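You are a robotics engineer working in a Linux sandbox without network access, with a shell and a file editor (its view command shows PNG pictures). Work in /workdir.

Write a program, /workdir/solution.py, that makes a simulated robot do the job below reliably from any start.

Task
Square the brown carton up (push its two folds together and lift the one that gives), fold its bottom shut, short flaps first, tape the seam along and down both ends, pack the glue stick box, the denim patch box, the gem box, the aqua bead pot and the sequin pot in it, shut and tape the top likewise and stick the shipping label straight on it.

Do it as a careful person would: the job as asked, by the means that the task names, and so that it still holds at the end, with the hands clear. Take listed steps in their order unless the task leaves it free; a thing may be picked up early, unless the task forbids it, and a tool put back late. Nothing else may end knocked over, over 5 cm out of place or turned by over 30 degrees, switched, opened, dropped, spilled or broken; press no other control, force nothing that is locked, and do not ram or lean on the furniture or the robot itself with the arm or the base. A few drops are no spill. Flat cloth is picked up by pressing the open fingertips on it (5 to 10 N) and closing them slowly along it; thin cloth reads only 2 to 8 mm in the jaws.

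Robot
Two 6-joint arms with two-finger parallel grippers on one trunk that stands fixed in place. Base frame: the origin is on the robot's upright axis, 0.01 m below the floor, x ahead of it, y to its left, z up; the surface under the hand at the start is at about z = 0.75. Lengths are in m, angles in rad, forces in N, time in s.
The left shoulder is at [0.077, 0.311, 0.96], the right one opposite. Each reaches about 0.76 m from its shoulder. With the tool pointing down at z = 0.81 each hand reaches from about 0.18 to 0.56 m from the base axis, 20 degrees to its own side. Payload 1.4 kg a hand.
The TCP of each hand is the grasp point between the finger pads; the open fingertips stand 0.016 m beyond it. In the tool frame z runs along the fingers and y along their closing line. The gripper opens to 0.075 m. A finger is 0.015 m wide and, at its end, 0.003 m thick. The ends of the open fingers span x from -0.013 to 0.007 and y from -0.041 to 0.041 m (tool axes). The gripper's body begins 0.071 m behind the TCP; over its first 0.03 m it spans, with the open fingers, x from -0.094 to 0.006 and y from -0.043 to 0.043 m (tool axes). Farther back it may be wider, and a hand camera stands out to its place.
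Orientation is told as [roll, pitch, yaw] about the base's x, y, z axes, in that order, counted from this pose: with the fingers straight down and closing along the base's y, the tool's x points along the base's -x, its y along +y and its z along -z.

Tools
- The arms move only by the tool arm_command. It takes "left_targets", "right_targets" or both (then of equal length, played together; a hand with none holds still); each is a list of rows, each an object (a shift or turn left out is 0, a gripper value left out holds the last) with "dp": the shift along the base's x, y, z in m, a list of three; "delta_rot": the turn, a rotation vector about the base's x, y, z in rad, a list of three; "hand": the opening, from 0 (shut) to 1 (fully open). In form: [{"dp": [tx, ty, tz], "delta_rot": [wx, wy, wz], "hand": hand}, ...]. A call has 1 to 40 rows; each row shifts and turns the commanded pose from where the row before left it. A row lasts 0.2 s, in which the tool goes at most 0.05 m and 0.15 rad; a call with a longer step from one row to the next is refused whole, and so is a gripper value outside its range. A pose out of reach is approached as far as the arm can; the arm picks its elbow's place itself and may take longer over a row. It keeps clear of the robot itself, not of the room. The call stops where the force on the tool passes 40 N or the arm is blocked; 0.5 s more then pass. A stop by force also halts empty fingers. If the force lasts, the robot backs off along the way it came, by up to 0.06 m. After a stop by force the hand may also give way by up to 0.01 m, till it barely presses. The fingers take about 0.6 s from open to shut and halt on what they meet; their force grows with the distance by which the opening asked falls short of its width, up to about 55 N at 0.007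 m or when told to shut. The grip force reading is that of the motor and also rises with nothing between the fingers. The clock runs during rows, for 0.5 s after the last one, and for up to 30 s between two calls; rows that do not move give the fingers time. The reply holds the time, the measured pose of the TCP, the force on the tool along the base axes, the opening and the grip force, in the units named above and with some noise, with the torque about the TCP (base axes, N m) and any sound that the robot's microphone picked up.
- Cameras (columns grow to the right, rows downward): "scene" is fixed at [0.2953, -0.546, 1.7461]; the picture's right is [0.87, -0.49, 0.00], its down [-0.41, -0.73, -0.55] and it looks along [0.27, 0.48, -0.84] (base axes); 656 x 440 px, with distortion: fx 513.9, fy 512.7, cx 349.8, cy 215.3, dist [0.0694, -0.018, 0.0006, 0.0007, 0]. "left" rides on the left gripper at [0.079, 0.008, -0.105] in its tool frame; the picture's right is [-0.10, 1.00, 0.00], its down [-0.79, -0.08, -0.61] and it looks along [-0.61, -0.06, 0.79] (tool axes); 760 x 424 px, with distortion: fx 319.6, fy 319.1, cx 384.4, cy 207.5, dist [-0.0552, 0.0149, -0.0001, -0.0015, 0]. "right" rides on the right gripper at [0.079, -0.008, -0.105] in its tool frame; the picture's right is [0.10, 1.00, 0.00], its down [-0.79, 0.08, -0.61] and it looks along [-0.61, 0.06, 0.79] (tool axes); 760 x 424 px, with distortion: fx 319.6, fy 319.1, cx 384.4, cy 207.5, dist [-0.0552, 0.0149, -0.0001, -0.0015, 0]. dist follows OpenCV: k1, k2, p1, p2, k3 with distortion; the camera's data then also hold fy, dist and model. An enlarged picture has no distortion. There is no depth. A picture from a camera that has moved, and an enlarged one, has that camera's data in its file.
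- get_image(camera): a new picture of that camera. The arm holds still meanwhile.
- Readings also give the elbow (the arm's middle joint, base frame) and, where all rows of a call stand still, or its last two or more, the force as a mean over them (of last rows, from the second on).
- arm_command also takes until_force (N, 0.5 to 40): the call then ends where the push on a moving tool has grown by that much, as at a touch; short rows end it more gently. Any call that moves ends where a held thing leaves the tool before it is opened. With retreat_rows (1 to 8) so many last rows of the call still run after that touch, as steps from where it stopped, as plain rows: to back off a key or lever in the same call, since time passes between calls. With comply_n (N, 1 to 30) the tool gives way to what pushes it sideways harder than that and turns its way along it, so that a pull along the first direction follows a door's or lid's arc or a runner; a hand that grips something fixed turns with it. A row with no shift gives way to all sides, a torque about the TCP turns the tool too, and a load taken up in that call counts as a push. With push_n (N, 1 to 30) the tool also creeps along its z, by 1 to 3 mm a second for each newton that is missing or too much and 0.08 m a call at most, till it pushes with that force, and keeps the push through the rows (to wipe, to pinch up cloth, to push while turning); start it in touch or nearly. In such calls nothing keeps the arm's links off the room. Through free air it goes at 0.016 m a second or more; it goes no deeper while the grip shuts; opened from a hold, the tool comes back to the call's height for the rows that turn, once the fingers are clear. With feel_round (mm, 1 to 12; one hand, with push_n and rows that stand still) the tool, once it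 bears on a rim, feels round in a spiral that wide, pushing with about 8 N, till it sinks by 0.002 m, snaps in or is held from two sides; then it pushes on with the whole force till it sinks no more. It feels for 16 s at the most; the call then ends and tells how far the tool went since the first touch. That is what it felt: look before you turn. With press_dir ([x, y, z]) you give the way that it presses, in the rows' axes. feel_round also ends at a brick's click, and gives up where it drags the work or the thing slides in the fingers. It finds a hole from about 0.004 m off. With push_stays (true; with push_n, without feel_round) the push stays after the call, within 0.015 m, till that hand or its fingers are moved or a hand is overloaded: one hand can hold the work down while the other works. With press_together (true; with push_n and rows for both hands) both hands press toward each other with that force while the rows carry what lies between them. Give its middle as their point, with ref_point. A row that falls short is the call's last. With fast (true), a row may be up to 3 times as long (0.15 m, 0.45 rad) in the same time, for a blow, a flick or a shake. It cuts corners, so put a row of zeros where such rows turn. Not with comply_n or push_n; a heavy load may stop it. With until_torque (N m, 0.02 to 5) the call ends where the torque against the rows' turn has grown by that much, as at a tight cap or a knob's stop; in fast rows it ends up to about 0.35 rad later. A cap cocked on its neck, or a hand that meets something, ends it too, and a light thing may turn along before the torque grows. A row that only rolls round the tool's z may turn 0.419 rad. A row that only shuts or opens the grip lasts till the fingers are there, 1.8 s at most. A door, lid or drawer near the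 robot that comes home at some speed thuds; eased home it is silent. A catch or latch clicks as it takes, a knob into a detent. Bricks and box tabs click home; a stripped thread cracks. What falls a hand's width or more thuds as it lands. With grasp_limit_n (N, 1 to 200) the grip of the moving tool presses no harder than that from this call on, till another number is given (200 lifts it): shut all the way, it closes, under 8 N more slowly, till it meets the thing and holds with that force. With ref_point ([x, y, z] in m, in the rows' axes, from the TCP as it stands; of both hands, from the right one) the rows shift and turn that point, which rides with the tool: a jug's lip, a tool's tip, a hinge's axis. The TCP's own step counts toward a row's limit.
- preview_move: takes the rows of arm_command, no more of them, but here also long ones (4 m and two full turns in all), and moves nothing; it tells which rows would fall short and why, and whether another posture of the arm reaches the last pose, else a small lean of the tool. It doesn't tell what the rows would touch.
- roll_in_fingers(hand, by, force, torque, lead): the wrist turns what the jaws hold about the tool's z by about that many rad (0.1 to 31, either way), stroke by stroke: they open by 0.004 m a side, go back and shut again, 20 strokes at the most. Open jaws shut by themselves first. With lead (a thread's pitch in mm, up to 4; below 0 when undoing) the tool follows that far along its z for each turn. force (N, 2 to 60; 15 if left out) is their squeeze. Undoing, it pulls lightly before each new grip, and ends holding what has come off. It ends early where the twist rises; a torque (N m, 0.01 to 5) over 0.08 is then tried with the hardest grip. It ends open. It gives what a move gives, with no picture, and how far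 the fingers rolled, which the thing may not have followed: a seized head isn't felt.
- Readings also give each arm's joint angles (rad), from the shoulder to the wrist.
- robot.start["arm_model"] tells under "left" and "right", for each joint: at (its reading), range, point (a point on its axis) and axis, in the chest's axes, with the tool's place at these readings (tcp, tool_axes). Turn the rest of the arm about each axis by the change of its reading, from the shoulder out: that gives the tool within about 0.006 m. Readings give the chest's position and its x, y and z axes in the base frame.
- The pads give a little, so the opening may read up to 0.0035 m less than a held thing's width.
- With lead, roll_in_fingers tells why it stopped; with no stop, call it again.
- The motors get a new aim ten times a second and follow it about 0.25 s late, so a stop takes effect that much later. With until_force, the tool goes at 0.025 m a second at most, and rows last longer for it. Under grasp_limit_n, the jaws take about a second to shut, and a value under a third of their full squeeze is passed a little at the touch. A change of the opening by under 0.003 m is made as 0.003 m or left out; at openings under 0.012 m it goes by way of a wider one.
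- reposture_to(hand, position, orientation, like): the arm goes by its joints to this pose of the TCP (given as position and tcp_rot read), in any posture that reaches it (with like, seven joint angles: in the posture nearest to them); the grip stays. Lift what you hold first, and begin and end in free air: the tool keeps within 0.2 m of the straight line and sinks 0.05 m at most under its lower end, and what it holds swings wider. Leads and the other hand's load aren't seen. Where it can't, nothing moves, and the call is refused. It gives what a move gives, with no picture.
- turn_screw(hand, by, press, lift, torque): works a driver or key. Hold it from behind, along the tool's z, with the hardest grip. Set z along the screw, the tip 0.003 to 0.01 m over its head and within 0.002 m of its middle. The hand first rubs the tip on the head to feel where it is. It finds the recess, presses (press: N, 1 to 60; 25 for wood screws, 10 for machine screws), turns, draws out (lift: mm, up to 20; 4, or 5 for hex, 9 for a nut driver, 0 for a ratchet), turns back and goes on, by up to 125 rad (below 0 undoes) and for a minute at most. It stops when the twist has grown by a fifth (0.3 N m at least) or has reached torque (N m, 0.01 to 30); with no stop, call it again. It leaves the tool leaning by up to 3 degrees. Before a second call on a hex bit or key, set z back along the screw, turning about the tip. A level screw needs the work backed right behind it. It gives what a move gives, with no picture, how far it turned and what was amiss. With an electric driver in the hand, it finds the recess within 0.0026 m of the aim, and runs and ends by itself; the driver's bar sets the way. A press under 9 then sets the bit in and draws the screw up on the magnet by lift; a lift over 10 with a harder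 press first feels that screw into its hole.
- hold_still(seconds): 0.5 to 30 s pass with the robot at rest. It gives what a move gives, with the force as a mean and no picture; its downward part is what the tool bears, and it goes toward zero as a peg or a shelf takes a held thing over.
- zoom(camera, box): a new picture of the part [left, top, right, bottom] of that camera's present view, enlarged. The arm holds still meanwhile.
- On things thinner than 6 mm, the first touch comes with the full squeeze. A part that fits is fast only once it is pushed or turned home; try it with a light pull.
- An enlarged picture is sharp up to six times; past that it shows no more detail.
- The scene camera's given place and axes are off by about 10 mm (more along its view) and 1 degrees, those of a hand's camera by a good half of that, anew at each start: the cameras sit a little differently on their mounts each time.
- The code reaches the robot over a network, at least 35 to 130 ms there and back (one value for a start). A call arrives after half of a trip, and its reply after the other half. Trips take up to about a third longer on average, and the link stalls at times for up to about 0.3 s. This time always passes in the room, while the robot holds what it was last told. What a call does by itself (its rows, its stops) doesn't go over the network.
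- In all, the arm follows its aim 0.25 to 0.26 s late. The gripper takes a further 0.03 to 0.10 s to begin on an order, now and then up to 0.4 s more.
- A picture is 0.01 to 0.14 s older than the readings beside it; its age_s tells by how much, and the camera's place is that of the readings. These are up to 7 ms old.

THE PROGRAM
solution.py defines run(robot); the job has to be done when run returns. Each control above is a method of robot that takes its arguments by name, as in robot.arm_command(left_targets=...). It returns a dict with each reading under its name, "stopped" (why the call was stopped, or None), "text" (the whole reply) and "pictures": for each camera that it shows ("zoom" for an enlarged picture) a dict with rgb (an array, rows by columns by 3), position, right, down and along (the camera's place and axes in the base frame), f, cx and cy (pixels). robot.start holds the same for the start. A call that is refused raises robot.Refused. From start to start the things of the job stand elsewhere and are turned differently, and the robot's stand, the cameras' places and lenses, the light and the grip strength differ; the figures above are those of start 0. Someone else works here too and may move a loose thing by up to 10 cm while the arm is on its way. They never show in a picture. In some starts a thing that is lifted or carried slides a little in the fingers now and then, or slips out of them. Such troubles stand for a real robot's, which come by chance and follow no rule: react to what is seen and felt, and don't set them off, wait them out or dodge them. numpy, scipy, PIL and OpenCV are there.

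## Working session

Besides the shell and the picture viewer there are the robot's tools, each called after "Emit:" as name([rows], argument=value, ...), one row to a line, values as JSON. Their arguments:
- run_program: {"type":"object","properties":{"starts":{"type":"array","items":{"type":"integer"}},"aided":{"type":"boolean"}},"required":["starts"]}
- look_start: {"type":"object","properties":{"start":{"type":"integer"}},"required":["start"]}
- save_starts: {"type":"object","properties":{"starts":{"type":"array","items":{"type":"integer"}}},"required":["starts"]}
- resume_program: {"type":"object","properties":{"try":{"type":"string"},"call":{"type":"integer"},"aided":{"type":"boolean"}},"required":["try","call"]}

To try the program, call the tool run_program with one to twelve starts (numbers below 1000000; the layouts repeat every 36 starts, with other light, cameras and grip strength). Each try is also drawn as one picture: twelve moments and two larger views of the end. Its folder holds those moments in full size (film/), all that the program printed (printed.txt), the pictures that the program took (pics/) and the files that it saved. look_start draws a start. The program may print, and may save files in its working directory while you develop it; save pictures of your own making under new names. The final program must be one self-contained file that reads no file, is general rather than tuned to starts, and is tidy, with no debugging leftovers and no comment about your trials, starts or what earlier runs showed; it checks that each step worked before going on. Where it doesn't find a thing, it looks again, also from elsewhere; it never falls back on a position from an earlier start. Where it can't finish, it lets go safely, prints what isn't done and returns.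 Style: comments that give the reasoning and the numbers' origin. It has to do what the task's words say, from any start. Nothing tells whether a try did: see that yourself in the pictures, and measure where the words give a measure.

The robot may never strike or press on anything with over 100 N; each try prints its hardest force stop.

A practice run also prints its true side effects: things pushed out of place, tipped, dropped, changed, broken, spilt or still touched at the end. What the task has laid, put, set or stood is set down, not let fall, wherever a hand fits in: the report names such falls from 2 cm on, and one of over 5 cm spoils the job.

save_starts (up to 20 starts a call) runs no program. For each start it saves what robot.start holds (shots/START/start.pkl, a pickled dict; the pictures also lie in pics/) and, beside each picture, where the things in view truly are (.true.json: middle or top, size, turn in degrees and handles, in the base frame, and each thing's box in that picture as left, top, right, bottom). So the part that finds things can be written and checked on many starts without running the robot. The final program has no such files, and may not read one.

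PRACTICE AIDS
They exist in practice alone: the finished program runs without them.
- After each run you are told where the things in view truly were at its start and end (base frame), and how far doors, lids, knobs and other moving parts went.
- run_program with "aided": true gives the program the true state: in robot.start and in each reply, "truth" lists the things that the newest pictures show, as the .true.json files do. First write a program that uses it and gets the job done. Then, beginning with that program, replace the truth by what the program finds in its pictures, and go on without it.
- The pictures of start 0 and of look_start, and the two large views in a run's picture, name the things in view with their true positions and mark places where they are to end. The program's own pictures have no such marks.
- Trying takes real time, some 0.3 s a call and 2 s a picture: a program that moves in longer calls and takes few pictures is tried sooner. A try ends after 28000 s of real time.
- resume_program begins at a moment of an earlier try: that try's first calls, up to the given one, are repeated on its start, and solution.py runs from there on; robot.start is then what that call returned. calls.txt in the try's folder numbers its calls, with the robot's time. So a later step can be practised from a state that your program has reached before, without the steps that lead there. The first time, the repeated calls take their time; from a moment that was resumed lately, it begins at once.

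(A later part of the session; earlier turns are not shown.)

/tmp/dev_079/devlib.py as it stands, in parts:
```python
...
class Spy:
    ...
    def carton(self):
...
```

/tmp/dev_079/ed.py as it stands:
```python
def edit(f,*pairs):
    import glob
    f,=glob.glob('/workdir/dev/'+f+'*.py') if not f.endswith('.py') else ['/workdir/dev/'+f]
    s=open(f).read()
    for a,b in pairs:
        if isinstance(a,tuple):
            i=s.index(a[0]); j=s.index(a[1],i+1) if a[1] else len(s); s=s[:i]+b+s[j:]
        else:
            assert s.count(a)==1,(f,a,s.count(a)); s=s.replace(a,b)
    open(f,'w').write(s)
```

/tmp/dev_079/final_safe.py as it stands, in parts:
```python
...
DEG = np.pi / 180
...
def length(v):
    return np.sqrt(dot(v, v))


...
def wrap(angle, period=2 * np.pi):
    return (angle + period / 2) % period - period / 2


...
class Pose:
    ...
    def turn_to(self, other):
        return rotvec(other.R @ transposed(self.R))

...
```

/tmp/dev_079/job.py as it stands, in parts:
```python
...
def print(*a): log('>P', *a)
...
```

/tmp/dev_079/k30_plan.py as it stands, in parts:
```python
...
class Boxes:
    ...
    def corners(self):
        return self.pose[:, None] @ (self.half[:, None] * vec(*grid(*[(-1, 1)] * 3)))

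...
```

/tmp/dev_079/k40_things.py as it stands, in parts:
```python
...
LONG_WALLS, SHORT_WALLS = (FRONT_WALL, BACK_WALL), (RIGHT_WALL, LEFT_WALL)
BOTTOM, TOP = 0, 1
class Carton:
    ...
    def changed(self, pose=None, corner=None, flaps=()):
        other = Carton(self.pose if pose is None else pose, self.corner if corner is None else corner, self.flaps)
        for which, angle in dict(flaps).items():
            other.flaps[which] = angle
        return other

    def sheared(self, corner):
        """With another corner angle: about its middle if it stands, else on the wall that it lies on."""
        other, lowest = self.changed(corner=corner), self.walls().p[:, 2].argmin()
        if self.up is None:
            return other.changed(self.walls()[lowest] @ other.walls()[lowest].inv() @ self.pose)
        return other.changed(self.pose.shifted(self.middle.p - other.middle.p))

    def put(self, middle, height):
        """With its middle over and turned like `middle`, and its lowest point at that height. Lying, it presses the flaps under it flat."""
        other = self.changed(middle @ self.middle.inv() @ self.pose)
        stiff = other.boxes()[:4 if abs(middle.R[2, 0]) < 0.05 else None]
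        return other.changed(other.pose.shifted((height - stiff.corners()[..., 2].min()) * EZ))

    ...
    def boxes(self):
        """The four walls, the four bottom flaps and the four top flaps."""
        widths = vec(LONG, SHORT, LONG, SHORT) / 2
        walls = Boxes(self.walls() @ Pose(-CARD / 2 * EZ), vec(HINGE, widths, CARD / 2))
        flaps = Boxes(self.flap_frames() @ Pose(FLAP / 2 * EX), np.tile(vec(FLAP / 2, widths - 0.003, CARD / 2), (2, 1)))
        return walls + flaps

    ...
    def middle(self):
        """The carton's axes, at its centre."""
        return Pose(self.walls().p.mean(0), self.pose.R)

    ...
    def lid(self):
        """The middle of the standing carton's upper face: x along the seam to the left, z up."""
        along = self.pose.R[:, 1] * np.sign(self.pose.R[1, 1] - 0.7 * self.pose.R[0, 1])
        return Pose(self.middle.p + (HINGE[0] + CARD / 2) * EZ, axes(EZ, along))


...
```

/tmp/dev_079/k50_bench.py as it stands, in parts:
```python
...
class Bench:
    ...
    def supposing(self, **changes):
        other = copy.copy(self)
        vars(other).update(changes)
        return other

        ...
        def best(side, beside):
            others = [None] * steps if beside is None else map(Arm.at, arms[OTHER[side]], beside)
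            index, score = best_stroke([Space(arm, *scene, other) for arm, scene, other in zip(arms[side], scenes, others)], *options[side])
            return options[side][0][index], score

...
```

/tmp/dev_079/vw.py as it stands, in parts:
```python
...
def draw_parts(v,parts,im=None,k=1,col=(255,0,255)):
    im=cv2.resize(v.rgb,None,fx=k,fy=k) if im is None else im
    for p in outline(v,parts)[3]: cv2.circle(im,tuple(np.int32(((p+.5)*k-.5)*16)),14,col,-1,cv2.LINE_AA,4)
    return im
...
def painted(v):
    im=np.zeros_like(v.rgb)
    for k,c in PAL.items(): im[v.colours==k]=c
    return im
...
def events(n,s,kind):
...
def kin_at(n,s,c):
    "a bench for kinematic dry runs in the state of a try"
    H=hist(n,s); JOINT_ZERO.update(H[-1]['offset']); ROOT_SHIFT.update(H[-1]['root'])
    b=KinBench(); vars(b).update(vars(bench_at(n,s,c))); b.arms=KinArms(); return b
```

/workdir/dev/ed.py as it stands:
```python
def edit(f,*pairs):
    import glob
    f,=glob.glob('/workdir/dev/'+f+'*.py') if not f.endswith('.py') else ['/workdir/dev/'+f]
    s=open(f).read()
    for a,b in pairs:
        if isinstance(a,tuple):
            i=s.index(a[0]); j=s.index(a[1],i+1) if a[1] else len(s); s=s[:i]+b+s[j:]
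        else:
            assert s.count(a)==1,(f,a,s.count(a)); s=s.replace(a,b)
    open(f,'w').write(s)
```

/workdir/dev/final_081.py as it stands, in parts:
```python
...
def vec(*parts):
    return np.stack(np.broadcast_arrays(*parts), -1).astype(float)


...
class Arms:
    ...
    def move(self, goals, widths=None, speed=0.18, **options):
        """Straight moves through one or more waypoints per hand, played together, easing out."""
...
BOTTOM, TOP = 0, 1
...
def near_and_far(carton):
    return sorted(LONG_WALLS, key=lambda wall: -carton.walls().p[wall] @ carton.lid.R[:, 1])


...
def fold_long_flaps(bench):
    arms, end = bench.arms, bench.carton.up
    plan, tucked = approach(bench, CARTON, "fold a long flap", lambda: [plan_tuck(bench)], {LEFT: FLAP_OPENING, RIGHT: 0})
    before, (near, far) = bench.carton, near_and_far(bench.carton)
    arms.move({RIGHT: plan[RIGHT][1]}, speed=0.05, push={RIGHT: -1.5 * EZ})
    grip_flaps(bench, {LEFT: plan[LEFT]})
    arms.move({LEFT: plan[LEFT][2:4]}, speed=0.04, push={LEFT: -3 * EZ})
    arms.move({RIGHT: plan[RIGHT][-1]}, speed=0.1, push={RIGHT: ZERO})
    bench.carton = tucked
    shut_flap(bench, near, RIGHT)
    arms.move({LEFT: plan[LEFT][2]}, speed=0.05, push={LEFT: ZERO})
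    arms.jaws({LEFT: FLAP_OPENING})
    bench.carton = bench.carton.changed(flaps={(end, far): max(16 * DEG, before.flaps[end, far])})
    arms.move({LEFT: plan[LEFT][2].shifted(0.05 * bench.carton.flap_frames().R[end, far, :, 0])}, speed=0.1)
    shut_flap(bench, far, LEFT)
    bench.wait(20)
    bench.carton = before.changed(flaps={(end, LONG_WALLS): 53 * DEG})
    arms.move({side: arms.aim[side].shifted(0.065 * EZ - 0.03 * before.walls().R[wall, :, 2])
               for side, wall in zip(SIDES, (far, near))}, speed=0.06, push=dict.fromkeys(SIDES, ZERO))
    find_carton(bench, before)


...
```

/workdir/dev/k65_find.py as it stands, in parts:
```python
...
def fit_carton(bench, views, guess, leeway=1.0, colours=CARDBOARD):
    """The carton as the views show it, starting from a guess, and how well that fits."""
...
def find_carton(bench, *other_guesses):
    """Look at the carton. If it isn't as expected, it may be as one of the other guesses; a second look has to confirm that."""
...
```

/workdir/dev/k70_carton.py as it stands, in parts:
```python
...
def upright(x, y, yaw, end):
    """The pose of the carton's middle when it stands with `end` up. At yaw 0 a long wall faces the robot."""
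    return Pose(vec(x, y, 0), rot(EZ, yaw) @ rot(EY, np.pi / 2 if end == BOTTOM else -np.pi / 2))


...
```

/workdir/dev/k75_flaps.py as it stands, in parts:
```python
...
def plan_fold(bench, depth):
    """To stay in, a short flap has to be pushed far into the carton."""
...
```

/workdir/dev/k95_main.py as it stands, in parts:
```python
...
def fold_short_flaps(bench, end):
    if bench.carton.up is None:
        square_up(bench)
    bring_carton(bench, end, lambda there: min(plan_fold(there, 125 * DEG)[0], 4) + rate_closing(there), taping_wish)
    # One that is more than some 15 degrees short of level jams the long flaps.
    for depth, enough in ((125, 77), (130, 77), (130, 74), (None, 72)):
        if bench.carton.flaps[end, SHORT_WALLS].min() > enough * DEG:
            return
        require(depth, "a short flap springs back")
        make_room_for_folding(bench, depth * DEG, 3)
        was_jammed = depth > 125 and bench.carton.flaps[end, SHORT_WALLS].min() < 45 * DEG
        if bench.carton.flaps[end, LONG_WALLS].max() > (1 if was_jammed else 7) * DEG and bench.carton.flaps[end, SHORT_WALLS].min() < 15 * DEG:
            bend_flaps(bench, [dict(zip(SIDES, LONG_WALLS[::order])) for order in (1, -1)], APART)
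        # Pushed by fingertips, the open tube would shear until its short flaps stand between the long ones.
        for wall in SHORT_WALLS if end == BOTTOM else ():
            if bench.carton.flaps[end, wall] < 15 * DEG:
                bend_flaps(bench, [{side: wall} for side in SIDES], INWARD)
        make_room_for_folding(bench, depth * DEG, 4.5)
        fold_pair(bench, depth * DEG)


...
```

```bash
cd /workdir && for d in runs/069_* runs/07[0-9]_* runs/08*; do f=$d/log.txt; [ -f $f ] || f=$d/printed.txt; grep -h "While " $f | sed -E 's/^>P //; s/\(stopped.*//; s/\[.*//' | sort -u | sed "s|\$| @$(basename $d | sed 's/_start/:/')|"; done | awk -F' @' '{c[$1]++; w[$1]=w[$1]" "$2} END{for(k in c) print c[k], substr(k,7,95), substr(w[k],1,55)}' | sort -rn | head -40; ls -d runs/069_* runs/07[0-9]_* runs/08* | wc -l; dev/X 80 239 3 | tail -n +15
```

```text
6 taping the bottom: the tape does not hold the seam shut.  070:56 070:68 072:66 074:1023 079:1023 080:1023
6 packing: a move was cut short   069:52 070:55 070:70 073:101 074:1032 080:231
4 packing: the glue stick box has got to where it is hard to reach.  070:68 073:104 073:130 082:3000
4 folding the short top flaps: the carton can't be brought to where the hands reach it.  069:49 074:1023 079:1021 079:1023
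3 taping the top: a move was cut short (out of reach).  069:40 069:41 069:46
3 taping the top: a move was cut short   069:49 078:131 079:1018
3 taping the bottom: the tape was not heard to run all the way.  073:103 073:131 079:1018
3 sticking the label on: a move was cut short   078:131 080:239 082:3005
3 packing: not all things are in the carton.  072:45 073:130 074:1014
3 folding the long top flaps: the fingertip slid off its place on a long flap.  069:38 072:60 080:231
2 taping the top: there is no way to steady the carton.  069:40 072:57
2 taping the top: the roller has left the seam.  069:39 069:40
2 taping the bottom: the tape gun is no longer in the right hand.  073:131 080:1023
2 taping the bottom: the tape gun has slid in the fingers.  079:1021 080:1023
2 sticking the label on: the label stayed on its feeder.  070:63 079:1012
2 packing: the jaws missed the glue stick box.  079:1027 082:3007
2 packing: the carton has got to where it is hard to reach.  073:112 078:1023
2 packing: the carton can't be made out.  073:112 078:1023
2 packing: the carton can't be brought to where the hands reach it.  073:112 074:1032
2 folding the short bottom flaps: there is no way to bend a flap.  069:46 082:3011
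2 folding the long top flaps: the carton can't be brought to where the hands reach it.  072:63 079:1023
2 finding the things: the label feeder and the board and the aqua bead pot and the sequin pot and  074:1008 077:1008
1 turning the carton over: the carton fell back.  073:104
1 turning the carton over: the carton can't be made out.  073:112
1 taping the top: the tape gun is no longer in the right hand.  079:1018
1 taping the top: the tape gun has slid in the fingers.  082:3011
1 taping the bottom: there is no way to take the tape gun.  073:131
1 taping the bottom: the tape gun can't be seen.  080:1023
1 taping the bottom: the roller has left the seam.  072:60
1 taping the bottom: the left hand has no clear way to   070:56
1 taping the bottom: the left hand can't reach   079:1018
1 taping the bottom: the jaws missed the flap.  070:56
1 taping the bottom: the carton can't be made out.  070:67
1 taping the bottom: the carton can't be brought to where the hands reach it.  070:56
1 taping the bottom: a move was cut short   073:131
1 sticking the label on: the label is not straight.  079:1023
1 sticking the label on: the label feeder can't be seen.  070:63
1 sticking the label on: the label can't be made out on its feeder.  079:1019
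1 putting the tape gun back: a move was cut short   069:49
1 packing: there is no way to reach the glue stick box.  072:45
110
> #295 C (.461,-.080,42) up0 c87 -1,22,-1,22 -1,-0,-2,1 | moved d[-5 1 1] r0 c1 f-6@0 
> #295 has_moved carton
> #306 C (.461,-.080,42) up0 c87 -1,22,-1,22 -1,-0,-2,1 | moved d[-5 1 1] r1 c1 f-6@0 
> #306 has_moved carton
> #320 C (.460,-.081,42) up0 c88 -1,22,-1,22 -1,-0,-2,1 | moved d[1 0 1] r1 c2 f-5@0 
> #331 C (.460,-.081,42) up0 c88 -1,22,-1,22 -1,-0,-2,1 | moved d[-5 2 1] r1 c1 f-7@0 
> #331 has_moved carton
> #342 C (.460,-.081,42) up0 c88 -1,22,-1,22 -1,-0,-2,1 | moved d[-6 1 1] r1 c1 f-6@0 
> #342 has_moved carton
> #356 C (.449,-.077,43) up0 c88 -1,22,-1,22 -1,-0,-2,1 | moved d[-7 2 1] r0 c1 f-6@0 
> fold the short flaps 5.3
> #370 C (.449,-.077,43) up0 c88 -1,22,-1,22 -1,-0,-2,1 | moved d[-5 2 1] r1 c1 f-7@0 
> #370 has_moved carton
> fold the short flaps 5.0
> #394 C (.448,-.075,43) up0 c88 -1,69,-1,101 -1,-0,-2,1 | moved d[-4 3 1] r0 c-2 f-16@1 
> #412 C (.454,-.072,28) up0 c91 1,69,-1,94 -1,-0,-2,1 | moved d[-6 8 1] r0 c5 f-4@0 
> #426 C (.454,-.072,28) up0 c91 1,69,-1,94 -1,-0,-2,1 | moved d[-3 0 1] r1 c2 f-6@0 
> #426 has_moved carton
> #450 C (.454,-.071,29) up0 c90 1,92,-1,98 -1,-0,-2,1 | moved d[-3 2 1] r1 c-0 f12@3 
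```

```bash
cd /workdir && sed -n '/def weigh/,/def decide/p' dev/k50_bench.py; OMP_NUM_THREADS=1 timeout 500 python3 - <<'E'
__name__='x'
exec(open('/workdir/dev/sim.py').read())
n,s=80,239
for call in (210,247,284,320,356):
    b=kin_at(n,s,call); print(call,np.round(b.carton.middle.p,3),round(b.carton.lid.yaw/DEG-90),np.round(b.carton.flaps[0]/DEG),round(plan_fold(b,125*DEG)[0],1))
b=kin_at(n,s,157)
for fl in (0,22):
  for x,y in [(.456,-.071),(.44,-.08),(.42,-.08),(.44,-.04)]:
    r=[]
    for yaw in (28,33,38,41,43,45,48,53):
        c=b.carton.sheared(87*DEG).put(upright(x,y,yaw*DEG,BOTTOM),b.table).changed(flaps={(0,SHORT_WALLS):fl*DEG}); r.append(float(round(plan_fold(b.supposing(carton=c),125*DEG)[0],1)))
    print(fl,x,y,r)
E
dev/X 69 46 3 | cut -c1-110 | head
```

```text
    def weigh(self, options, openings, cartons=None, touched=(CARTON,), alone=False, pushes=()):
        """Score and plan: the best stroke for each hand in `options` (strokes and their costs), the hands keeping clear of each other.

        `openings` and `pushes` hold for whole strokes or step by step. `cartons` lists the carton's boxes step by step, and
        `touched` names what the fingertips may meet. With `alone`, the other hand will be out of the way.
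        """
        steps = next(iter(options.values()))[0].shape[1]
        work, avoid = self.slab() + self.things(touched), self.clutter + self.things(set(self.places) - set(touched))
        scenes = [(avoid, work + boxes) if CARTON in touched else (avoid + boxes, work) for boxes in cartons or [self.carton.boxes()] * steps]
        openings, pushes = {**self.arms.width, **openings}, {**self.arms.push, **dict(pushes)}
        arms = {side: [self.arm(side, *state) for state in zip(np.broadcast_to(openings[side], steps), np.broadcast_to(pushes[side], (steps, 3)))]
                for side in SIDES}

        def best(side, beside):
            others = [None] * steps if beside is None else map(Arm.at, arms[OTHER[side]], beside)
            index, score = best_stroke([Space(arm, *scene, other) for arm, scene, other in zip(arms[side], scenes, others)], *options[side])
            return options[side][0][index], score

        plans = []
        for first in options:
            second = OTHER[first]
            stroke, score = best(first, None if alone or second in options else [self.arms.aim[second]] * steps)
            plans.append((score, {first: stroke}))
            if second in options:
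                answer, more = best(second, stroke)
                plans[-1] = score + more, {first: stroke, second: answer}
        return min(plans, key=lambda scored: scored[0])

    def decide(self, what, plans):
210 [ 0.456 -0.068  0.871] 45 [-5. 24. -2. 30.] 0.7
247 [ 0.46  -0.08   0.871] 43 [ 4. 24. -2. 22.] 8.1
284 [ 0.461 -0.082  0.871] 43 [ 5. 24. -2. 22.] 8.1
320 [ 0.458 -0.081  0.871] 43 [ 4. 24. -2. 21.] 6.8
356 [ 0.456 -0.079  0.871] 43 [ 5. 24. -2. 21.] 5.0
0 0.456 -0.071 [0.6, 0.6, 0.8, 0.8, 0.8, 0.9, 3.2, 7.4]
0 0.44 -0.08 [0.6, 0.6, 0.8, 0.8, 0.8, 0.9, 2.4, 5.5]
0 0.42 -0.08 [0.6, 0.6, 0.8, 0.8, 0.8, 0.9, 2.4, 5.5]
0 0.44 -0.04 [0.6, 0.6, 0.7, 0.7, 0.8, 0.8, 0.8, 7.3]
22 0.456 -0.071 [0.4, 0.4, 0.6, 0.6, 0.6, 0.7, 2.2, 7.1]
22 0.44 -0.08 [0.5, 0.4, 0.6, 0.6, 0.6, 0.7, 2.2, 5.3]
22 0.42 -0.08 [0.5, 0.4, 0.6, 0.6, 0.6, 3.6, 3.7, 4.6]
22 0.44 -0.04 [0.4, 0.4, 0.6, 0.6, 0.6, 0.7, 2.5, 0.7]
> STEP 3 #134 t=276
> #150 C (.441,-.076,43) up0 c80 0,0,-1,0 0,-0,-1,-0 | moved d[1 4 1] r0 c-0 f4@0 
> #167 C (.435,-.079,43) up0 c80 0,0,-1,-0 0,-0,-1,-0 | moved d[-5 1 1] r0 c0 f-4@1 BAD 
> #184 C (.433,-.081,41) up0 c81 0,0,-1,-1 0,-0,-1,-0 | moved d[-7 -1 1] r2 c1 f-26@0 BAD 
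> #201 C (.377,-.075,29) up0 c80 0,0,-1,-1 0,-0,-1,-0 | moved d[-3 5 1] r1 c0 f-26@0 BAD 
> bend a flap 4.2
>P While folding the short bottom flaps: there is no way to bend a flap.
> #214 C (.377,-.075,29) up0 c80 0,0,-1,-1 0,-0,-1,-0 | moved d[-4 -2 1] r0 c1 f-27@0 
> #231 C (.428,-.087,40) up0 c82 0,0,-1,-1 0,-0,-1,-0 | moved d[-12 -7 1] r3 c3 f-2@7 
> #248 C (.405,-.081,27) up0 c78 0,1,-1,-1 0,-0,-1,-0 | moved d[-15 -1 1] r4 c-4 f-2@7 
```

```bash
cd /workdir && sed -n '/^def fit_carton/,/^def has_moved/p' dev/k65_find.py; sed -n '/^def fit_outline/,/^def [a-z_]*(/p' dev/k60_eyes.py
```

```text
def fit_carton(bench, views, guess, leeway=1.0, colours=CARDBOARD):
    """The carton as the views show it, starting from a guess, and how well that fits."""
    def state(x):
        carton = guess.sheared(guess.corner + x[3])
        return Carton(carton.pose.turned(x[2] * EZ, guess.middle.p).shifted(vec(*x[:2], 0)), carton.corner, guess.flaps + free * x[4:].reshape(2, 4))

    # Flaps that are turned in keep the carton square. Those that it rests on and those that are shut stay as they are.
    shear = 0.3 if guess.flaps.max() < 40 * DEG else 0.03
    free = (guess.flaps < vec(89.5, 60, 89.5, 60) * DEG) & np.array([[guess.up != TOP], [guess.up != BOTTOM]]) & (not guess.is_flat)
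    x, quality = fit_outline(views, lambda x: state(x).boxes().corners(), np.r_[leeway * vec(0.03, 0.03, 0.25, shear), [0.15 * leeway**0.5] * 8],
                             colours, all_but(colours) | GLARE, beside_carton(bench), (30, 20, 12, 7, 4, 4)[2 * (leeway < 1):])
    return state(x), quality


def measure_short_flaps(views, carton):
    """The open carton with its upper short flaps where their free edges show most contrast; folded in, they are no part of its outline."""
    end, angles, half = carton.up, np.arange(-80, 126, 2) * DEG, SHORT / 2 - 0.003
    rim = np.vstack([vec(FLAP, half * np.linspace(-0.85, 0.85, 20), 0), vec(*grid(np.linspace(0.03, FLAP - 0.008, 7), (-half, half)), 0)])
    out = 0.006 * np.where(rim[:, :1] == FLAP, EX, np.sign(rim) * EY)
    for wall in 2 * SHORT_WALLS:
        frames = carton.flap_frames()[end, wall] @ Pose(R=rot(-EY, angles - carton.flaps[end, wall]))
        points, others, score = frames[:, None, None] @ np.array([rim - out, rim + out]), carton.boxes()[np.arange(12) != 4 + 4 * end + wall], 0
        for view in views:
            pixels = view.project(points)
            shade = np.log(sample(cv2.blur(view.rgb, (3, 3)), pixels, 0) + 15.0)
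            colours = sample(view.colours, pixels, HIDDEN)
            contrast = np.minimum(np.abs(shade[:, 0] - shade[:, 1]).max(-1) / 0.3, 1) * (colours[:, 0] & (CARDBOARD | MIXED) > 0)
            in_sight = (colours != HIDDEN).all(1) & ~others.hide(view.pose.p, points[:, 0])
            score += (in_sight * np.clip(length(pixels[:, 0] - pixels[:, 1]) / 4 - 0.5, 0, 1) * (contrast - 0.4)).sum(1)
        score = ndimage.gaussian_filter1d(score, 1.5) - 3 * np.minimum(np.abs(angles - carton.flaps[end, wall]), 1)
        carton = carton.changed(flaps={(end, wall): angles[score.argmax()]})
    return carton


def tape_shows(views, carton):
    """Whether most of the seam is seen, and all of that is of a deeper colour than the card beside it (by 0.2 to 0.4 if taped) and, unlike a gap, as bright."""
    seam, beside = [carton.lid @ vec(np.linspace(-0.1, 0.1, 11)[:, None], y * vec(-1, -0.7, 0.7, 1), 0) for y in (0.013, 0.06)]
    seen = taped = False
    for view in views:
        (tint, light), (card_tint, card_light) = [
            np.median(sample(np.dstack([view.saturation, view.rgb[..., 0]]), view.project(points), 0), 1).T for points in (seam, beside)]
        in_sight = (sample(view.colours, view.project(np.hstack([seam, beside])), HIDDEN) != HIDDEN).all(1)
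        seen, taped = seen | in_sight, taped | in_sight & (tint > card_tint + 0.13) & (light > 0.85 * card_light)
    return seen.mean() > 0.5 and taped[seen].all()


def measure_long_flaps(bench, views, carton):
    """The standing carton's fit, or one with quite other angles of the upper long flaps if that is clearly better."""
    best = fit_carton(bench, views, carton, 0.3)
    if carton.flaps[carton.up, SHORT_WALLS].min() > 60 * DEG and tape_shows(views, best[0]):
        return fit_carton(bench, views, best[0].changed(flaps={carton.up: np.pi / 2}), 0.3)
    for wall in LONG_WALLS:
        other = max((fit_carton(bench, views, best[0].changed(flaps={(carton.up, wall): angle * DEG}), 0.3)
                     for angle in (-50, -25, 0, 25, 50, 70, 90)), key=lambda fit: fit[1])
        best = other if other[1] > best[1] + 0.045 else best
    return best


def seek_carton(bench, views, guess):
    """Fits for a carton that is about as guessed, but may be anywhere near, turned, and sheared while it is open."""
    foot = Pose(vec(*guess.middle.p[:2], bench.table))
    for shape in [guess] + [guess.sheared(60 * DEG)] * int(guess.flaps.max() < 40 * DEG and guess.corner > 70 * DEG):
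        pattern = [(0.97 * (shape.boxes().balls(0.025)[:, :3] - foot.p), CARDBOARD)]
        place = search(views, pattern, foot, 0.35, np.arange(-90, 90, 10) * DEG, beside_carton(bench))
        for turn in np.arange(0, 180, 30) * DEG:
            yield fit_carton(bench, views, shape.changed(Pose(place.p, rot(EZ, wrap(place.yaw + turn, np.pi))) @ foot.inv() @ shape.pose))


def find_carton(bench, *other_guesses):
    """Look at the carton. If it isn't as expected, it may be as one of the other guesses; a second look has to confirm that."""
    views, guesses = [], (bench.carton, *other_guesses)
    for eyes in VIEWPOINTS:
        views += bench.look(bench.carton.middle.p, {side: eyes[side] for side in SIDES if side not in bench.held}, 0.42)
        carton, quality = fit_carton(bench, views, bench.carton)
        if quality < 0.72:
            other = max((fit for guess in guesses for fit in seek_carton(bench, views, guess)), key=lambda fit: fit[1])
            carton, quality = other if other[1] > quality + 0.03 else (carton, quality)
        if carton.up is None and carton.flaps[BOTTOM].min() > 80 * DEG:
            # Lying or upturned, its outline is much the same, but only upturned does it have the tape on top.
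            middle = Pose(carton.middle @ (FLAP / 2 * EX), axes(np.cross(carton.pose.R[:, 1], EZ), -EZ))
            upturned = fit_carton(bench, views, carton.put(middle, bench.table))
            carton, quality = upturned if tape_shows(views, upturned[0]) else (carton, quality)
        if carton.up is not None:
            carton, quality = measure_long_flaps(bench, views, carton)
        if carton.is_open:
            carton, quality = fit_carton(bench, views, measure_short_flaps(views, carton), 0.3)
        as_expected = (carton.middle.gap(bench.carton.middle) < (0.04, 0.35)).all()
        if quality > 0.4:
            bench.carton = carton
        if quality > 0.6 and (as_expected or eyes is VIEWPOINTS[-1]):
            return views
    raise Failed("the carton can't be made out")


def has_moved(bench, name, sides):
def fit_outline(views, model, spread, inside, outside, others=Boxes(), reaches=(20, 12, 7, 4, 4)):
    """The parameters for which the outline of the parts `model(parameters)` runs between `inside` and `outside` colours.

    Each is expected within about its `spread` of zero. Also returns the share of the outline in sight that fits.
    """
    colours, spread = [colours_beside(view, others) for view in views], np.asarray(spread, float)
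    x = np.zeros(len(spread))
    for reach in reaches:  # pixels
        parts = np.array([model(x + step) for step in np.vstack([0 * x, 1e-3 * np.diag(spread)])])
        corners, steps = parts.reshape(len(parts), -1, 3), np.arange(-reach - 3, reach + 4)
        slopes, misses = [], []
        for view, image in zip(views, colours):
            first, second, share, at, normal = outline(view, parts[0])
            seen = colours_at(image, at[:, None] + normal[:, None] * steps[:, None], inside | outside)
            runs = [np.lib.stride_tricks.sliding_window_view(seen & wanted > 0, 3, 1).sum(-1) for wanted in (inside, outside)]
            edge = np.where(np.minimum(runs[0][:, :-4], runs[1][:, 4:]) >= 2, runs[0][:, :-4] + runs[1][:, 4:], -9)
            nearest = (edge - np.abs(steps[3:-3]) / reach).argmax(1)[:, None] - reach
            vote = 4.0**edge * (np.abs(steps[3:-3] - nearest) <= 2)
            miss = np.where(edge.max(1) > 0, vote @ steps[3:-3] / vote.sum(1), 1e3)
            moved = dot(view.project(corners[1:, first] * (1 - share) + corners[1:, second] * share) - at, normal)
            in_sight = (seen[:, reach:reach + 7] != HIDDEN).all(1) | (miss < reach)
            slopes.append(1e3 * moved.T[in_sight])
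            misses.append(miss[in_sight])
        slope, miss, step = np.vstack(slopes), np.concatenate(misses), 0 * x
        for tolerance in np.geomspace(reach, max(reach / 4, 1.5), 5):
            # Neighbouring points err alike, so about ten of them count as one.
            weighted = slope.T * 0.1 / (1 + ((miss - slope @ step) / tolerance) ** 2) ** 2
            step = np.linalg.solve(weighted @ slope + np.eye(len(x)), weighted @ miss - x / spread)
        x = x + step * spread
    return x, (np.abs(miss - slope @ step) < 3).sum() / (len(miss) + 10)


def fit_place(views, parts, near, inside, outside, others=Boxes(), height=0.0003):
```

```bash
cd /workdir && python3 - <<'E'
import glob,re,collections
import numpy as np
errs=collections.defaultdict(list); true=collections.defaultdict(list); N=0
for f in sorted(glob.glob('runs/069_*/log.txt')+glob.glob('runs/07*/log.txt')+glob.glob('runs/080*/log.txt')):
    step=0; name=f.split('/')[1].replace('_start',':')
    for l in open(f):
        m=re.match(r'> STEP (\d+)',l)
        if m: step=int(m[1])
        m=re.match(r'> #(\d+) C \(.*\) up(\w+) c\d+ (\S+) (\S+) \|.*seen.* f(-?\d+)@(\d)',l)
        if m and step in(3,7,8) and m[2] in '01':
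            up=int(m[2]); fl=[float(v) for v in m[3+up].split(',')]; N+=1
            if max(abs(fl[0]),abs(fl[2]))>=4: true[name].append((step,int(fl[0]),int(fl[2])))
            if int(m[6]) in(4*up,4*up+2) and abs(int(m[5]))>=5: errs[name].append((step,int(m[5])))
print(N)
print('ERR'); [print(k,v[:9],len(v)) for k,v in errs.items()]
print('TRUE'); [print(k,sorted(set(v))[:5]) for k,v in true.items()]
E
grep -m2 " C (" runs/080_start239/log.txt | cut -c1-200; grep "#247 C" runs/080_start239/log.txt; grep -n "VIEWPOINTS =" -A3 dev/k65_find.py
```

```text
1476
ERR
069:39 [(3, 6), (7, 5)] 2
069:40 [(7, -10)] 1
069:42 [(7, 6), (7, 6), (7, 6), (7, 6)] 4
069:46 [(3, 26), (3, 26), (3, 27)] 3
069:49 [(8, 5)] 1
070:63 [(8, 5)] 1
070:67 [(3, 5)] 1
070:69 [(3, -6), (7, 5), (7, 5)] 3
072:37 [(3, 9)] 1
072:43 [(3, -5), (3, 5), (3, 7), (8, 6), (8, 5)] 5
072:60 [(3, -6)] 1
072:66 [(3, 6)] 1
072:69 [(3, 6)] 1
073:103 [(3, 9), (3, 5)] 2
073:106 [(3, -7), (3, -5), (3, -5)] 3
073:112 [(7, 19), (7, 16), (7, 20), (7, 20), (7, 12)] 5
073:113 [(7, 20)] 1
073:119 [(3, 5), (3, 6), (3, -8), (3, 5)] 4
078:1012 [(7, 49), (7, 24)] 2
078:1013 [(3, -6), (7, 19), (7, 24)] 3
078:1014 [(7, 5), (7, 5), (7, 6), (7, 6)] 4
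078:1015 [(8, 5), (8, 5)] 2
078:1065 [(7, 5)] 1
078:112 [(7, 49)] 1
078:131 [(3, 5), (7, -51), (7, -51), (7, -51), (7, -51), (8, 8)] 6
079:1012 [(7, 69)] 1
079:1019 [(8, 5)] 1
079:1023 [(8, 5), (8, 6), (8, 5)] 3
079:1024 [(3, 8)] 1
079:1027 [(3, 7), (3, 6), (3, -8)] 3
079:1065 [(7, -6)] 1
080:220 [(7, 49)] 1
080:225 [(3, 5)] 1
080:231 [(3, 5)] 1
080:237 [(7, -7)] 1
080:239 [(3, 6), (3, 6), (3, 6), (3, 6), (3, 6), (3, 6), (3, 6), (3, 5), (3, 7)] 15
TRUE
072:43 [(3, -8, -7)]
073:103 [(3, -11, -4), (3, -8, -4)]
078:1023 [(7, 90, 90)]
079:1019 [(3, -8, -7)]
079:1024 [(3, -8, -7)]
> #113 C (0.493,-0.065,-3) upNone c2 0,-0,0,0 0,0,0,0 | moved d[-6  7  0] r2 c0 f0@0 | seen d[0 1 0] r0 c-0 f0@0  
> #157 C (0.489,-0.045,-2) upNone c82 0,-0,0,0 0,0,0,1 | moved d[-6  6 -1] r1 c-8 f1@7 | seen d[ 2 -3  0] r0 c-1 f-6@0  
> #247 C (0.453,-0.076,41) up0 c87 -1,22,-1,22 -1,-0,-2,1 | moved d[-7  4  1] r2 c1 f-6@0 | seen d[ 5 -2 -1] r1 c-1 f6@0  
134:VIEWPOINTS = [{side: vec(x, -MIRROR[side] * y, 1) for side in SIDES} for x, y in ((-0.5, 0.7), (-0.6, 0.15), (0, 1.2))]
135-
136-
137-def look_about(bench, near, eyes, reach):
```

```bash
cd /workdir && sed -n 71,89p dev/vw.py | cut -c1-240; cat dev/ev.py | cut -c1-240; grep -n "def is_open" -A3 dev/k40_things.py; for r in 078_start1012 078_start1013 078_start112 078_start131 079_start1012 080_start220 073_start113 073_start112 069_start46; do grep -E " C \(.*seen.* f-?[1-9][0-9]@[0246]" runs/$r/log.txt | grep -v "90,90,90,90 [5-9][0-9],[5-9][0-9]" | awk -v r=$r '{printf "%s %s %s | ", r,$2,$(NF-1)~/^f/?$(NF-1):$NF}'; done
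```

```text
class StillArms:
    def __init__(s,v): s.v=v
    def pose(s,k): return tool_pose(k,s.v.joints[k])
def events(n,s,kind):
    "yields event, bench at that time, its coloured views"
    E=pickle.load(open(rundir(n,s)+'/events.pkl','rb')); L=pickle.load(open(rundir(n,s)+'/views.pkl','rb'))
    for e in E:
        if e['kind']!=kind: continue
        def load(e=e):
            ns={x['n'] for x in L[e['views'][0]:e['views'][1]]}; V=run_views(n,s,lambda x:x['n'] in ns)
            b=bench0(); vars(b).update(unplain(e['state'])); colour_views(V,b.gains); b.arms=StillArms(V[-1]); return b,V
        yield unplain({k:v for k,v in e.items() if k!='state'}),load
def planning(b):
    b.arms=FakeArms(); b.arms.push={k:ZERO for k in SIDES}; b.arms.berth=0; b.arms.point={k:TIP for k in SIDES}; b.arms.burden={k:(ZERO,ZERO) for k in SIDES}; return b
def state_at(n,s,call):
    "bench as at the last event up to that call"
    e=[e for e in pickle.load(open(rundir(n,s)+'/events.pkl','rb')) if e['n']<=call][-1]; b=planning(bench0()); vars(b).update(unplain(e['state']))
    if e['kind']=='carton': b.carton=unplain(e['got'])
    return b
# ev.py run start call [scale] : the views of the event that ends at that call
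import sys
exec(open('/workdir/dev/vw.py').read())
rows=[]
for a in sys.argv[2:]:
    s,call=map(int,a.split(':')); n=int(sys.argv[1])
    E=pickle.load(open(rundir(n,s)+'/events.pkl','rb')); L=pickle.load(open(rundir(n,s)+'/views.pkl','rb'))
    e=min(E,key=lambda e:abs(e['n']-call)); ns={x['n'] for x in L[e['views'][0]:e['views'][1]]} if e['n']==call else {x['n'] for x in [x for x in L if x['n']<=call][-2:]}
    V=run_views(n,s,lambda x:x['n'] in ns)[:2]
    rows.append(np.hstack([v.rgb for v in (V*2)[:2]]))
cv2.imwrite('/workdir/dev/m.png',cv2.resize(np.vstack(rows),None,fx=float(os.environ.get('K',.7)),fy=float(os.environ.get('K',.7)),interpolation=cv2.INTER_AREA)[...,::-1])
77:    def is_open(self):
78-        """Whether it stands with its upper long flaps up, so that one can see into it."""
79-        return self.up is not None and self.flaps[self.up, LONG_WALLS].max() < 25 * DEG
80-
078_start1012 #491 f49@4 | 078_start1012 #502 f24@4 | 078_start1013 #468 f19@6 | 078_start1013 #493 f24@6 | 078_start112 #422 f49@6 | 078_start131 #607 f-51@4 | 078_start131 #631 f-51@4 | 078_start131 #659 f-51@4 | 078_start131 #711 f-51@4 | 079_start1012 #495 f69@4 | 080_start220 #469 f49@4 | 073_start113 #572 f20@4 | 073_start112 #509 f-15@4 | 073_start112 #565 f19@6 | 073_start112 #579 f16@6 | 073_start112 #635 f20@6 | 073_start112 #649 f20@6 | 073_start112 #892 f12@6 | 069_start46 #167 f26@0 | 069_start46 #184 f26@0 | 069_start46 #201 f27@0 | 
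```

```bash
cd /workdir && cat > /tmp/lf.py <<'E'
import sys
exec(open('/workdir/dev/vw.py').read())
out=[]
for a in sys.argv[1:]:
    n,s=map(int,a.split(':'))
    for e,load in events(n,s,'carton'):
        g=e.get('got')
        if g is None or g.up is None or g.flaps[g.up,SHORT_WALLS].min()>60*DEG: continue
        try: b,V=load()
        except Exception as x: continue
        V=V[:2]; up=g.up
        base=fit_carton(b,V,g.changed(flaps={(up,LONG_WALLS):0}),0.3)
        gains=np.array([[fit_carton(b,V,base[0].changed(flaps={(up,w):x*DEG}),0.3)[1]-base[1] for x in(-50,25,50,70)] for w in LONG_WALLS])
        out.append((a,e['n'],base[1],gains,base[0].flaps[up,LONG_WALLS]/DEG))
pickle.dump(out,open(f'/tmp/lf_{sys.argv[1].replace(":","_")}.pkl','wb'))
E
export OMP_NUM_THREADS=1; (timeout 540 python3 /tmp/lf.py 78:1012 78:1013 78:112 78:131 79:1012 & timeout 540 python3 /tmp/lf.py 80:220 80:239 73:113 69:46; wait); python3 - <<'E'
import pickle,glob,numpy as np
R=sum((pickle.load(open(f,'rb')) for f in glob.glob('/tmp/lf_*.pkl')),[]); print(len(R))
for r in R:
    if r[3].max()>0.035: print(r[0],r[1],round(r[2],2),np.round(r[3],2).tolist(),np.round(r[4]))
G=np.array([r[3] for r in R]).reshape(-1,4); print('loss of wrong guess pct 10/25/50',np.round(np.percentile(-G,[10,25,50],axis=0),2).tolist())
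E
```

```text
137
78:1012 491 0.67 [[-0.0, 0.13, 0.18, 0.17], [0.0, -0.01, -0.07, -0.07]] [-5. -4.]
78:1012 502 0.87 [[-0.18, 0.04, -0.03, -0.04], [-0.05, -0.03, -0.13, -0.13]] [-1. -6.]
78:112 422 0.65 [[-0.01, -0.0, -0.08, -0.09], [-0.04, 0.13, 0.19, 0.19]] [-3. -2.]
79:1012 495 0.64 [[-0.03, 0.14, 0.19, 0.19], [-0.02, -0.03, -0.08, -0.08]] [-5. -3.]
80:220 469 0.71 [[-0.01, 0.1, 0.18, 0.18], [-0.05, -0.05, -0.12, -0.12]] [-5. -3.]
loss of wrong guess pct 10/25/50 [[0.02, 0.03, 0.04, 0.04], [0.06, 0.05, 0.08, 0.09], [0.14, 0.11, 0.13, 0.13]]
```

```bash
cd /workdir && python3 - <<'E'
exec(open('/workdir/dev/vw.py').read())
rows=[]
for n,s,c in [(80,220,469),(79,1012,495),(80,239,247)]:
    for e,load in events(n,s,'carton'):
        if e['n']!=c: continue
        b,V=load(); g=e['got']; f=fit_carton(b,V[:2],g.changed(flaps={(g.up,LONG_WALLS):0}),0.3)[0]
        rows.append(np.hstack([cv2.resize(im[:380,130:640],(340,253),interpolation=cv2.INTER_AREA) for v in V[:2] for im in (draw_parts(v,f.boxes().corners()),painted(v))]))
cv2.imwrite('/workdir/dev/m.png',np.vstack(rows)[...,::-1])
E
```

```text
(no output)
```

View /workdir/dev/m.png

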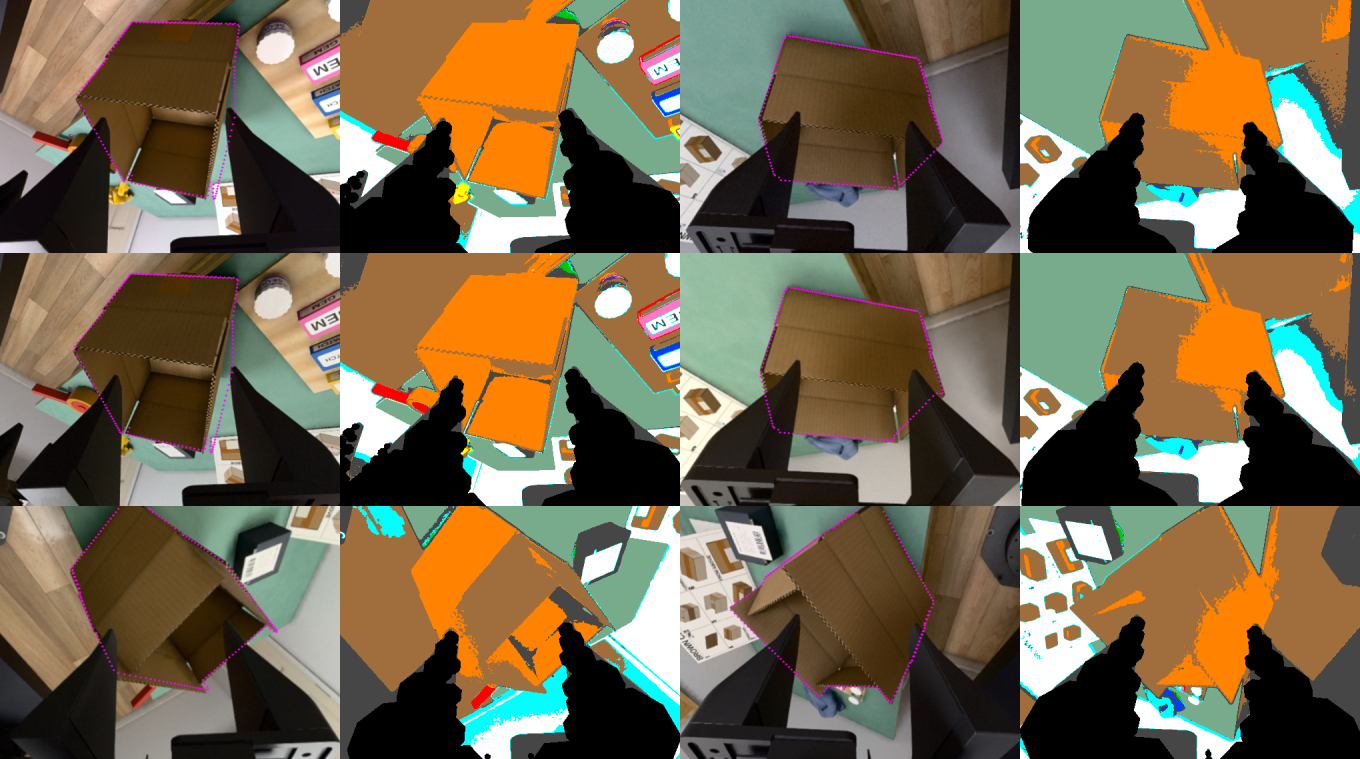

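```bash
cd /workdir && rm -rf /tmp/dev_082 && cp -r dev /tmp/dev_082 && cp dev/final_081.py dev/final_082.py && python3 - <<'E'
exec(open('/workdir/dev/ed.py').read())
edit('k65',
("""    free = (guess.flaps < vec(89.5, 60, 89.5, 60) * DEG) & np.array([[guess.up != TOP], [guess.up != BOTTOM]]) & (not guess.is_flat)
""","""    free = (guess.flaps < vec(89.5, 60, 89.5, 60) * DEG) & np.array([[guess.up != TOP], [guess.up != BOTTOM]]) & (not guess.is_flat)
    # So do the stiff long ones until a hand has been at them: against wood they show no edge, and the fit would wander.
    free[:, LONG_WALLS] &= bench.long_flaps_handled[:, None]
"""),
("""    for wall in LONG_WALLS:
        other = max((fit_carton(bench, views, best[0].changed(""","""    for wall in LONG_WALLS if bench.long_flaps_handled[carton.up] else ():
        other = max((fit_carton(bench, views, best[0].changed("""))
edit('k75',
("""    before, (near, far) = bench.carton, near_and_far(bench.carton)
    arms.move({RIGHT: plan[RIGHT][1]}""","""    before, (near, far) = bench.carton, near_and_far(bench.carton)
    bench.long_flaps_handled[end] = True
    arms.move({RIGHT: plan[RIGHT][1]}"""))
E
sed -n '/^class Bench/,/def supposing/p' dev/k50_bench.py; grep -n "def bench0" -A8 dev/off.py | cut -c1-200; python3 - <<'E'
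import pickle
e=[e for e in pickle.load(open('/workdir/runs/080_start220/events.pkl','rb')) if e['kind']=='carton'][5]; print(e.keys())
E
grep -n "'carton'" -B8 -A8 dev/devlib.py dev/job.py | grep -n "events\|true_carton\|def \|EVENTS" | cut -c1-220
```

```text
class Bench:
    def __init__(self, robot):
        self.robot, self.arms = robot, Arms(robot)
        self.mounts = {side: read_pose(robot.start, side).inv() @ camera_pose(robot.start["pictures"][side], side) for side in SIDES}
        self.mount_errors, self.gains = dict.fromkeys(SIDES, Pose()), {}
        self.table, self.carton = 0.75, None
        self.places = {}  # pose of each thing in SHAPES that stands on the table
        # Until the table has been surveyed, all that is low over it or far back counts as taken.
        self.clutter = Boxes.spanning((0.15, 1.2, -1, 1, 0.7, 0.845), (0.56, 1.2, -1, 1, 0.7, 1.05))
        self.edge = Pose()  # on the table's front edge, x pointing across the table
        self.load = {side: NO_BALLS for side in SIDES}
        self.gun_home, self.packed = None, set()
        self.last_ways = {}  # for each thing, the ends of the way that a hand last took it
        self.label_grip = None  # the right fingertips' pose on the label while they hold it
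        self.held = {}  # for each loaded hand: the thing's name, its pose in the hand and the place that it came from

    def supposing(self, **changes):
4:def bench0(table=0.74):
5-    b=object.__new__(Bench); b.arms=FakeArms(); b.table=table; b.places={}; b.clutter=Boxes(); b.load={s:NO_BALLS for s in SIDES}; b.last_ways={}; return b
6-def put(b,x,y,R,flaps=np.zeros((2,4))):
7-    c=Carton(Pose(),np.pi/2,flaps); c=c.changed(Pose((x,y,0),R)@c.middle.inv())
8-    b.carton=c.changed(c.pose.shifted((b.table-c.boxes().corners()[...,2].min())*EZ)); return b.carton
9-def standR(yaw,up): return rot(EZ,yaw*DEG)@rot(EY,np.pi/2 if up==BOTTOM else -np.pi/2)
10-def known(s):
11-    K={}
12-    for f in glob.glob(f'/workdir/shots/{s%36}/pics/*.true.json'):
dict_keys(['kind', 'n', 'views', 'exp', 'guesses', 'got', 'truth', 'step', 'state'])
4:dev/job.py-20-def find_carton(b, *g):
9:dev/job.py:25:    EVENTS.append(dict(kind='carton', n=b.robot.n, views=(n0, len(VIEWLOG)), exp=plain(exp), guesses=plain(g), got=plain(b.carton), truth=plain(t), step=b.step, state=b.robot.state_fn()))
```

```bash
cd /workdir && python3 - <<'E'
exec(open('/workdir/dev/ed.py').read())
edit('k50',("""        self.gun_home, self.packed = None, set()
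""","""        self.gun_home, self.packed = None, set()
        self.long_flaps_handled = np.zeros(2, bool)  # at the bottom and at the top
"""))
edit('k95',("""        was_jammed = depth > 125 and bench.carton.flaps[end, SHORT_WALLS].min() < 45 * DEG
        if bench.carton.flaps[end, LONG_WALLS].max() > (1 if was_jammed else 7) * DEG and bench.carton.flaps[end, SHORT_WALLS].min() < 15 * DEG:
""","""        if depth > 125 and bench.carton.flaps[end, SHORT_WALLS].min() < 15 * DEG:  # it has run against a long flap's edge
"""))
s=open('dev/off.py').read(); open('dev/off.py','w').write(s.replace("b.last_ways={}; return b","b.last_ways={}; b.long_flaps_handled=np.zeros(2,bool); return b"))
E
cat > /tmp/lf2.py <<'E'
import sys
exec(open('/workdir/dev/vw.py').read())
out=[]
class More(Exception): pass
for a in sys.argv[1:]:
    n,s=map(int,a.split(':'))
    for e,load in events(n,s,'carton'):
        g,t,x=e['got'],e['truth'],e['exp']
        if e['step'] not in (2,3,6,7,8) or t is None or g is None or x.is_flat: continue
        try: b,V=load()
        except Exception: continue
        b.long_flaps_handled=np.array([e['step']>4,False]); z=lambda c:c.changed(flaps={(k,LONG_WALLS):0 for k in (0,1) if not b.long_flaps_handled[k]})
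        b.carton=z(x); b.held={}; it=iter([V[i:i+2] for i in range(0,len(V),2)])
        def look(*a,**k):
            v=next(it,None)
            if v is None: raise More
            return v
        b.look=look; st='ok'
        try: find_carton(b,*map(z,e['guesses']))
        except More: st='more'
        except Failed: st='fail'
        def err(c): return np.r_[1000*length((c.middle.p-t.middle.p)[:2]),abs(wrap(length(c.middle.turn_to(t.middle)),np.pi))/DEG,abs(c.corner-t.corner)/DEG,np.abs(c.flaps-t.flaps)[:,SHORT_WALLS].max()/DEG,np.abs(c.flaps-t.flaps)[:,LONG_WALLS].max()/DEG]
        out.append((a,e['n'],e['step'],st,err(g),err(b.carton)))
        pickle.dump(out,open(f'/tmp/lg_{sys.argv[1].replace(":","_")}.pkl','wb'))
E
export OMP_NUM_THREADS=1; (timeout 540 python3 /tmp/lf2.py 78:1012 78:1013 78:112 78:131 79:1012 79:1027 80:217 80:225 80:231 80:237 & timeout 540 python3 /tmp/lf2.py 80:220 80:239 73:113 69:46 73:119 72:43 80:242 80:1018 80:1019 80:1021; wait); cat > /tmp/lf3.py <<'E'
import pickle,glob,numpy as np
R=sum((pickle.load(open(f,'rb')) for f in glob.glob('/tmp/lg_*.pkl')),[]); print(len(R))
for k,nm in((4,'old'),(5,'new')): print(nm,np.round(np.percentile([r[k] for r in R],[50,90,99,100],axis=0),1).tolist())
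for r in R:
    if r[3]!='ok' or r[5][0]>7 or r[5][3]>12: print(r[:4],np.round(r[4]),np.round(r[5]))
E
python3 /tmp/lf3.py
```

```text
437
old [[2.6, 0.4, 0.7, 2.0, 2.3], [5.6, 1.0, 1.7, 4.1, 6.3], [9.3, 2.9, 3.8, 6.3, 50.3], [11.7, 3.4, 5.8, 14.0, 68.8]]
new [[2.5, 0.4, 0.5, 2.0, 1.3], [5.2, 0.9, 1.5, 4.1, 2.3], [6.9, 2.0, 2.5, 6.3, 9.6], [7.5, 2.9, 6.0, 9.9, 13.2]]
('80:225', 294, 3, 'ok') [12.  2.  4.  2.  5.] [ 7.  0.  1.  2. 13.]
('80:225', 305, 3, 'ok') [ 9.  1.  2.  2. 15.] [7. 0. 1. 2. 2.]
('80:225', 341, 3, 'ok') [ 7.  0.  1.  2. 14.] [7. 0. 1. 2. 2.]
('80:225', 383, 3, 'ok') [6. 1. 0. 2. 2.] [ 7.  1.  0.  2. 13.]
```

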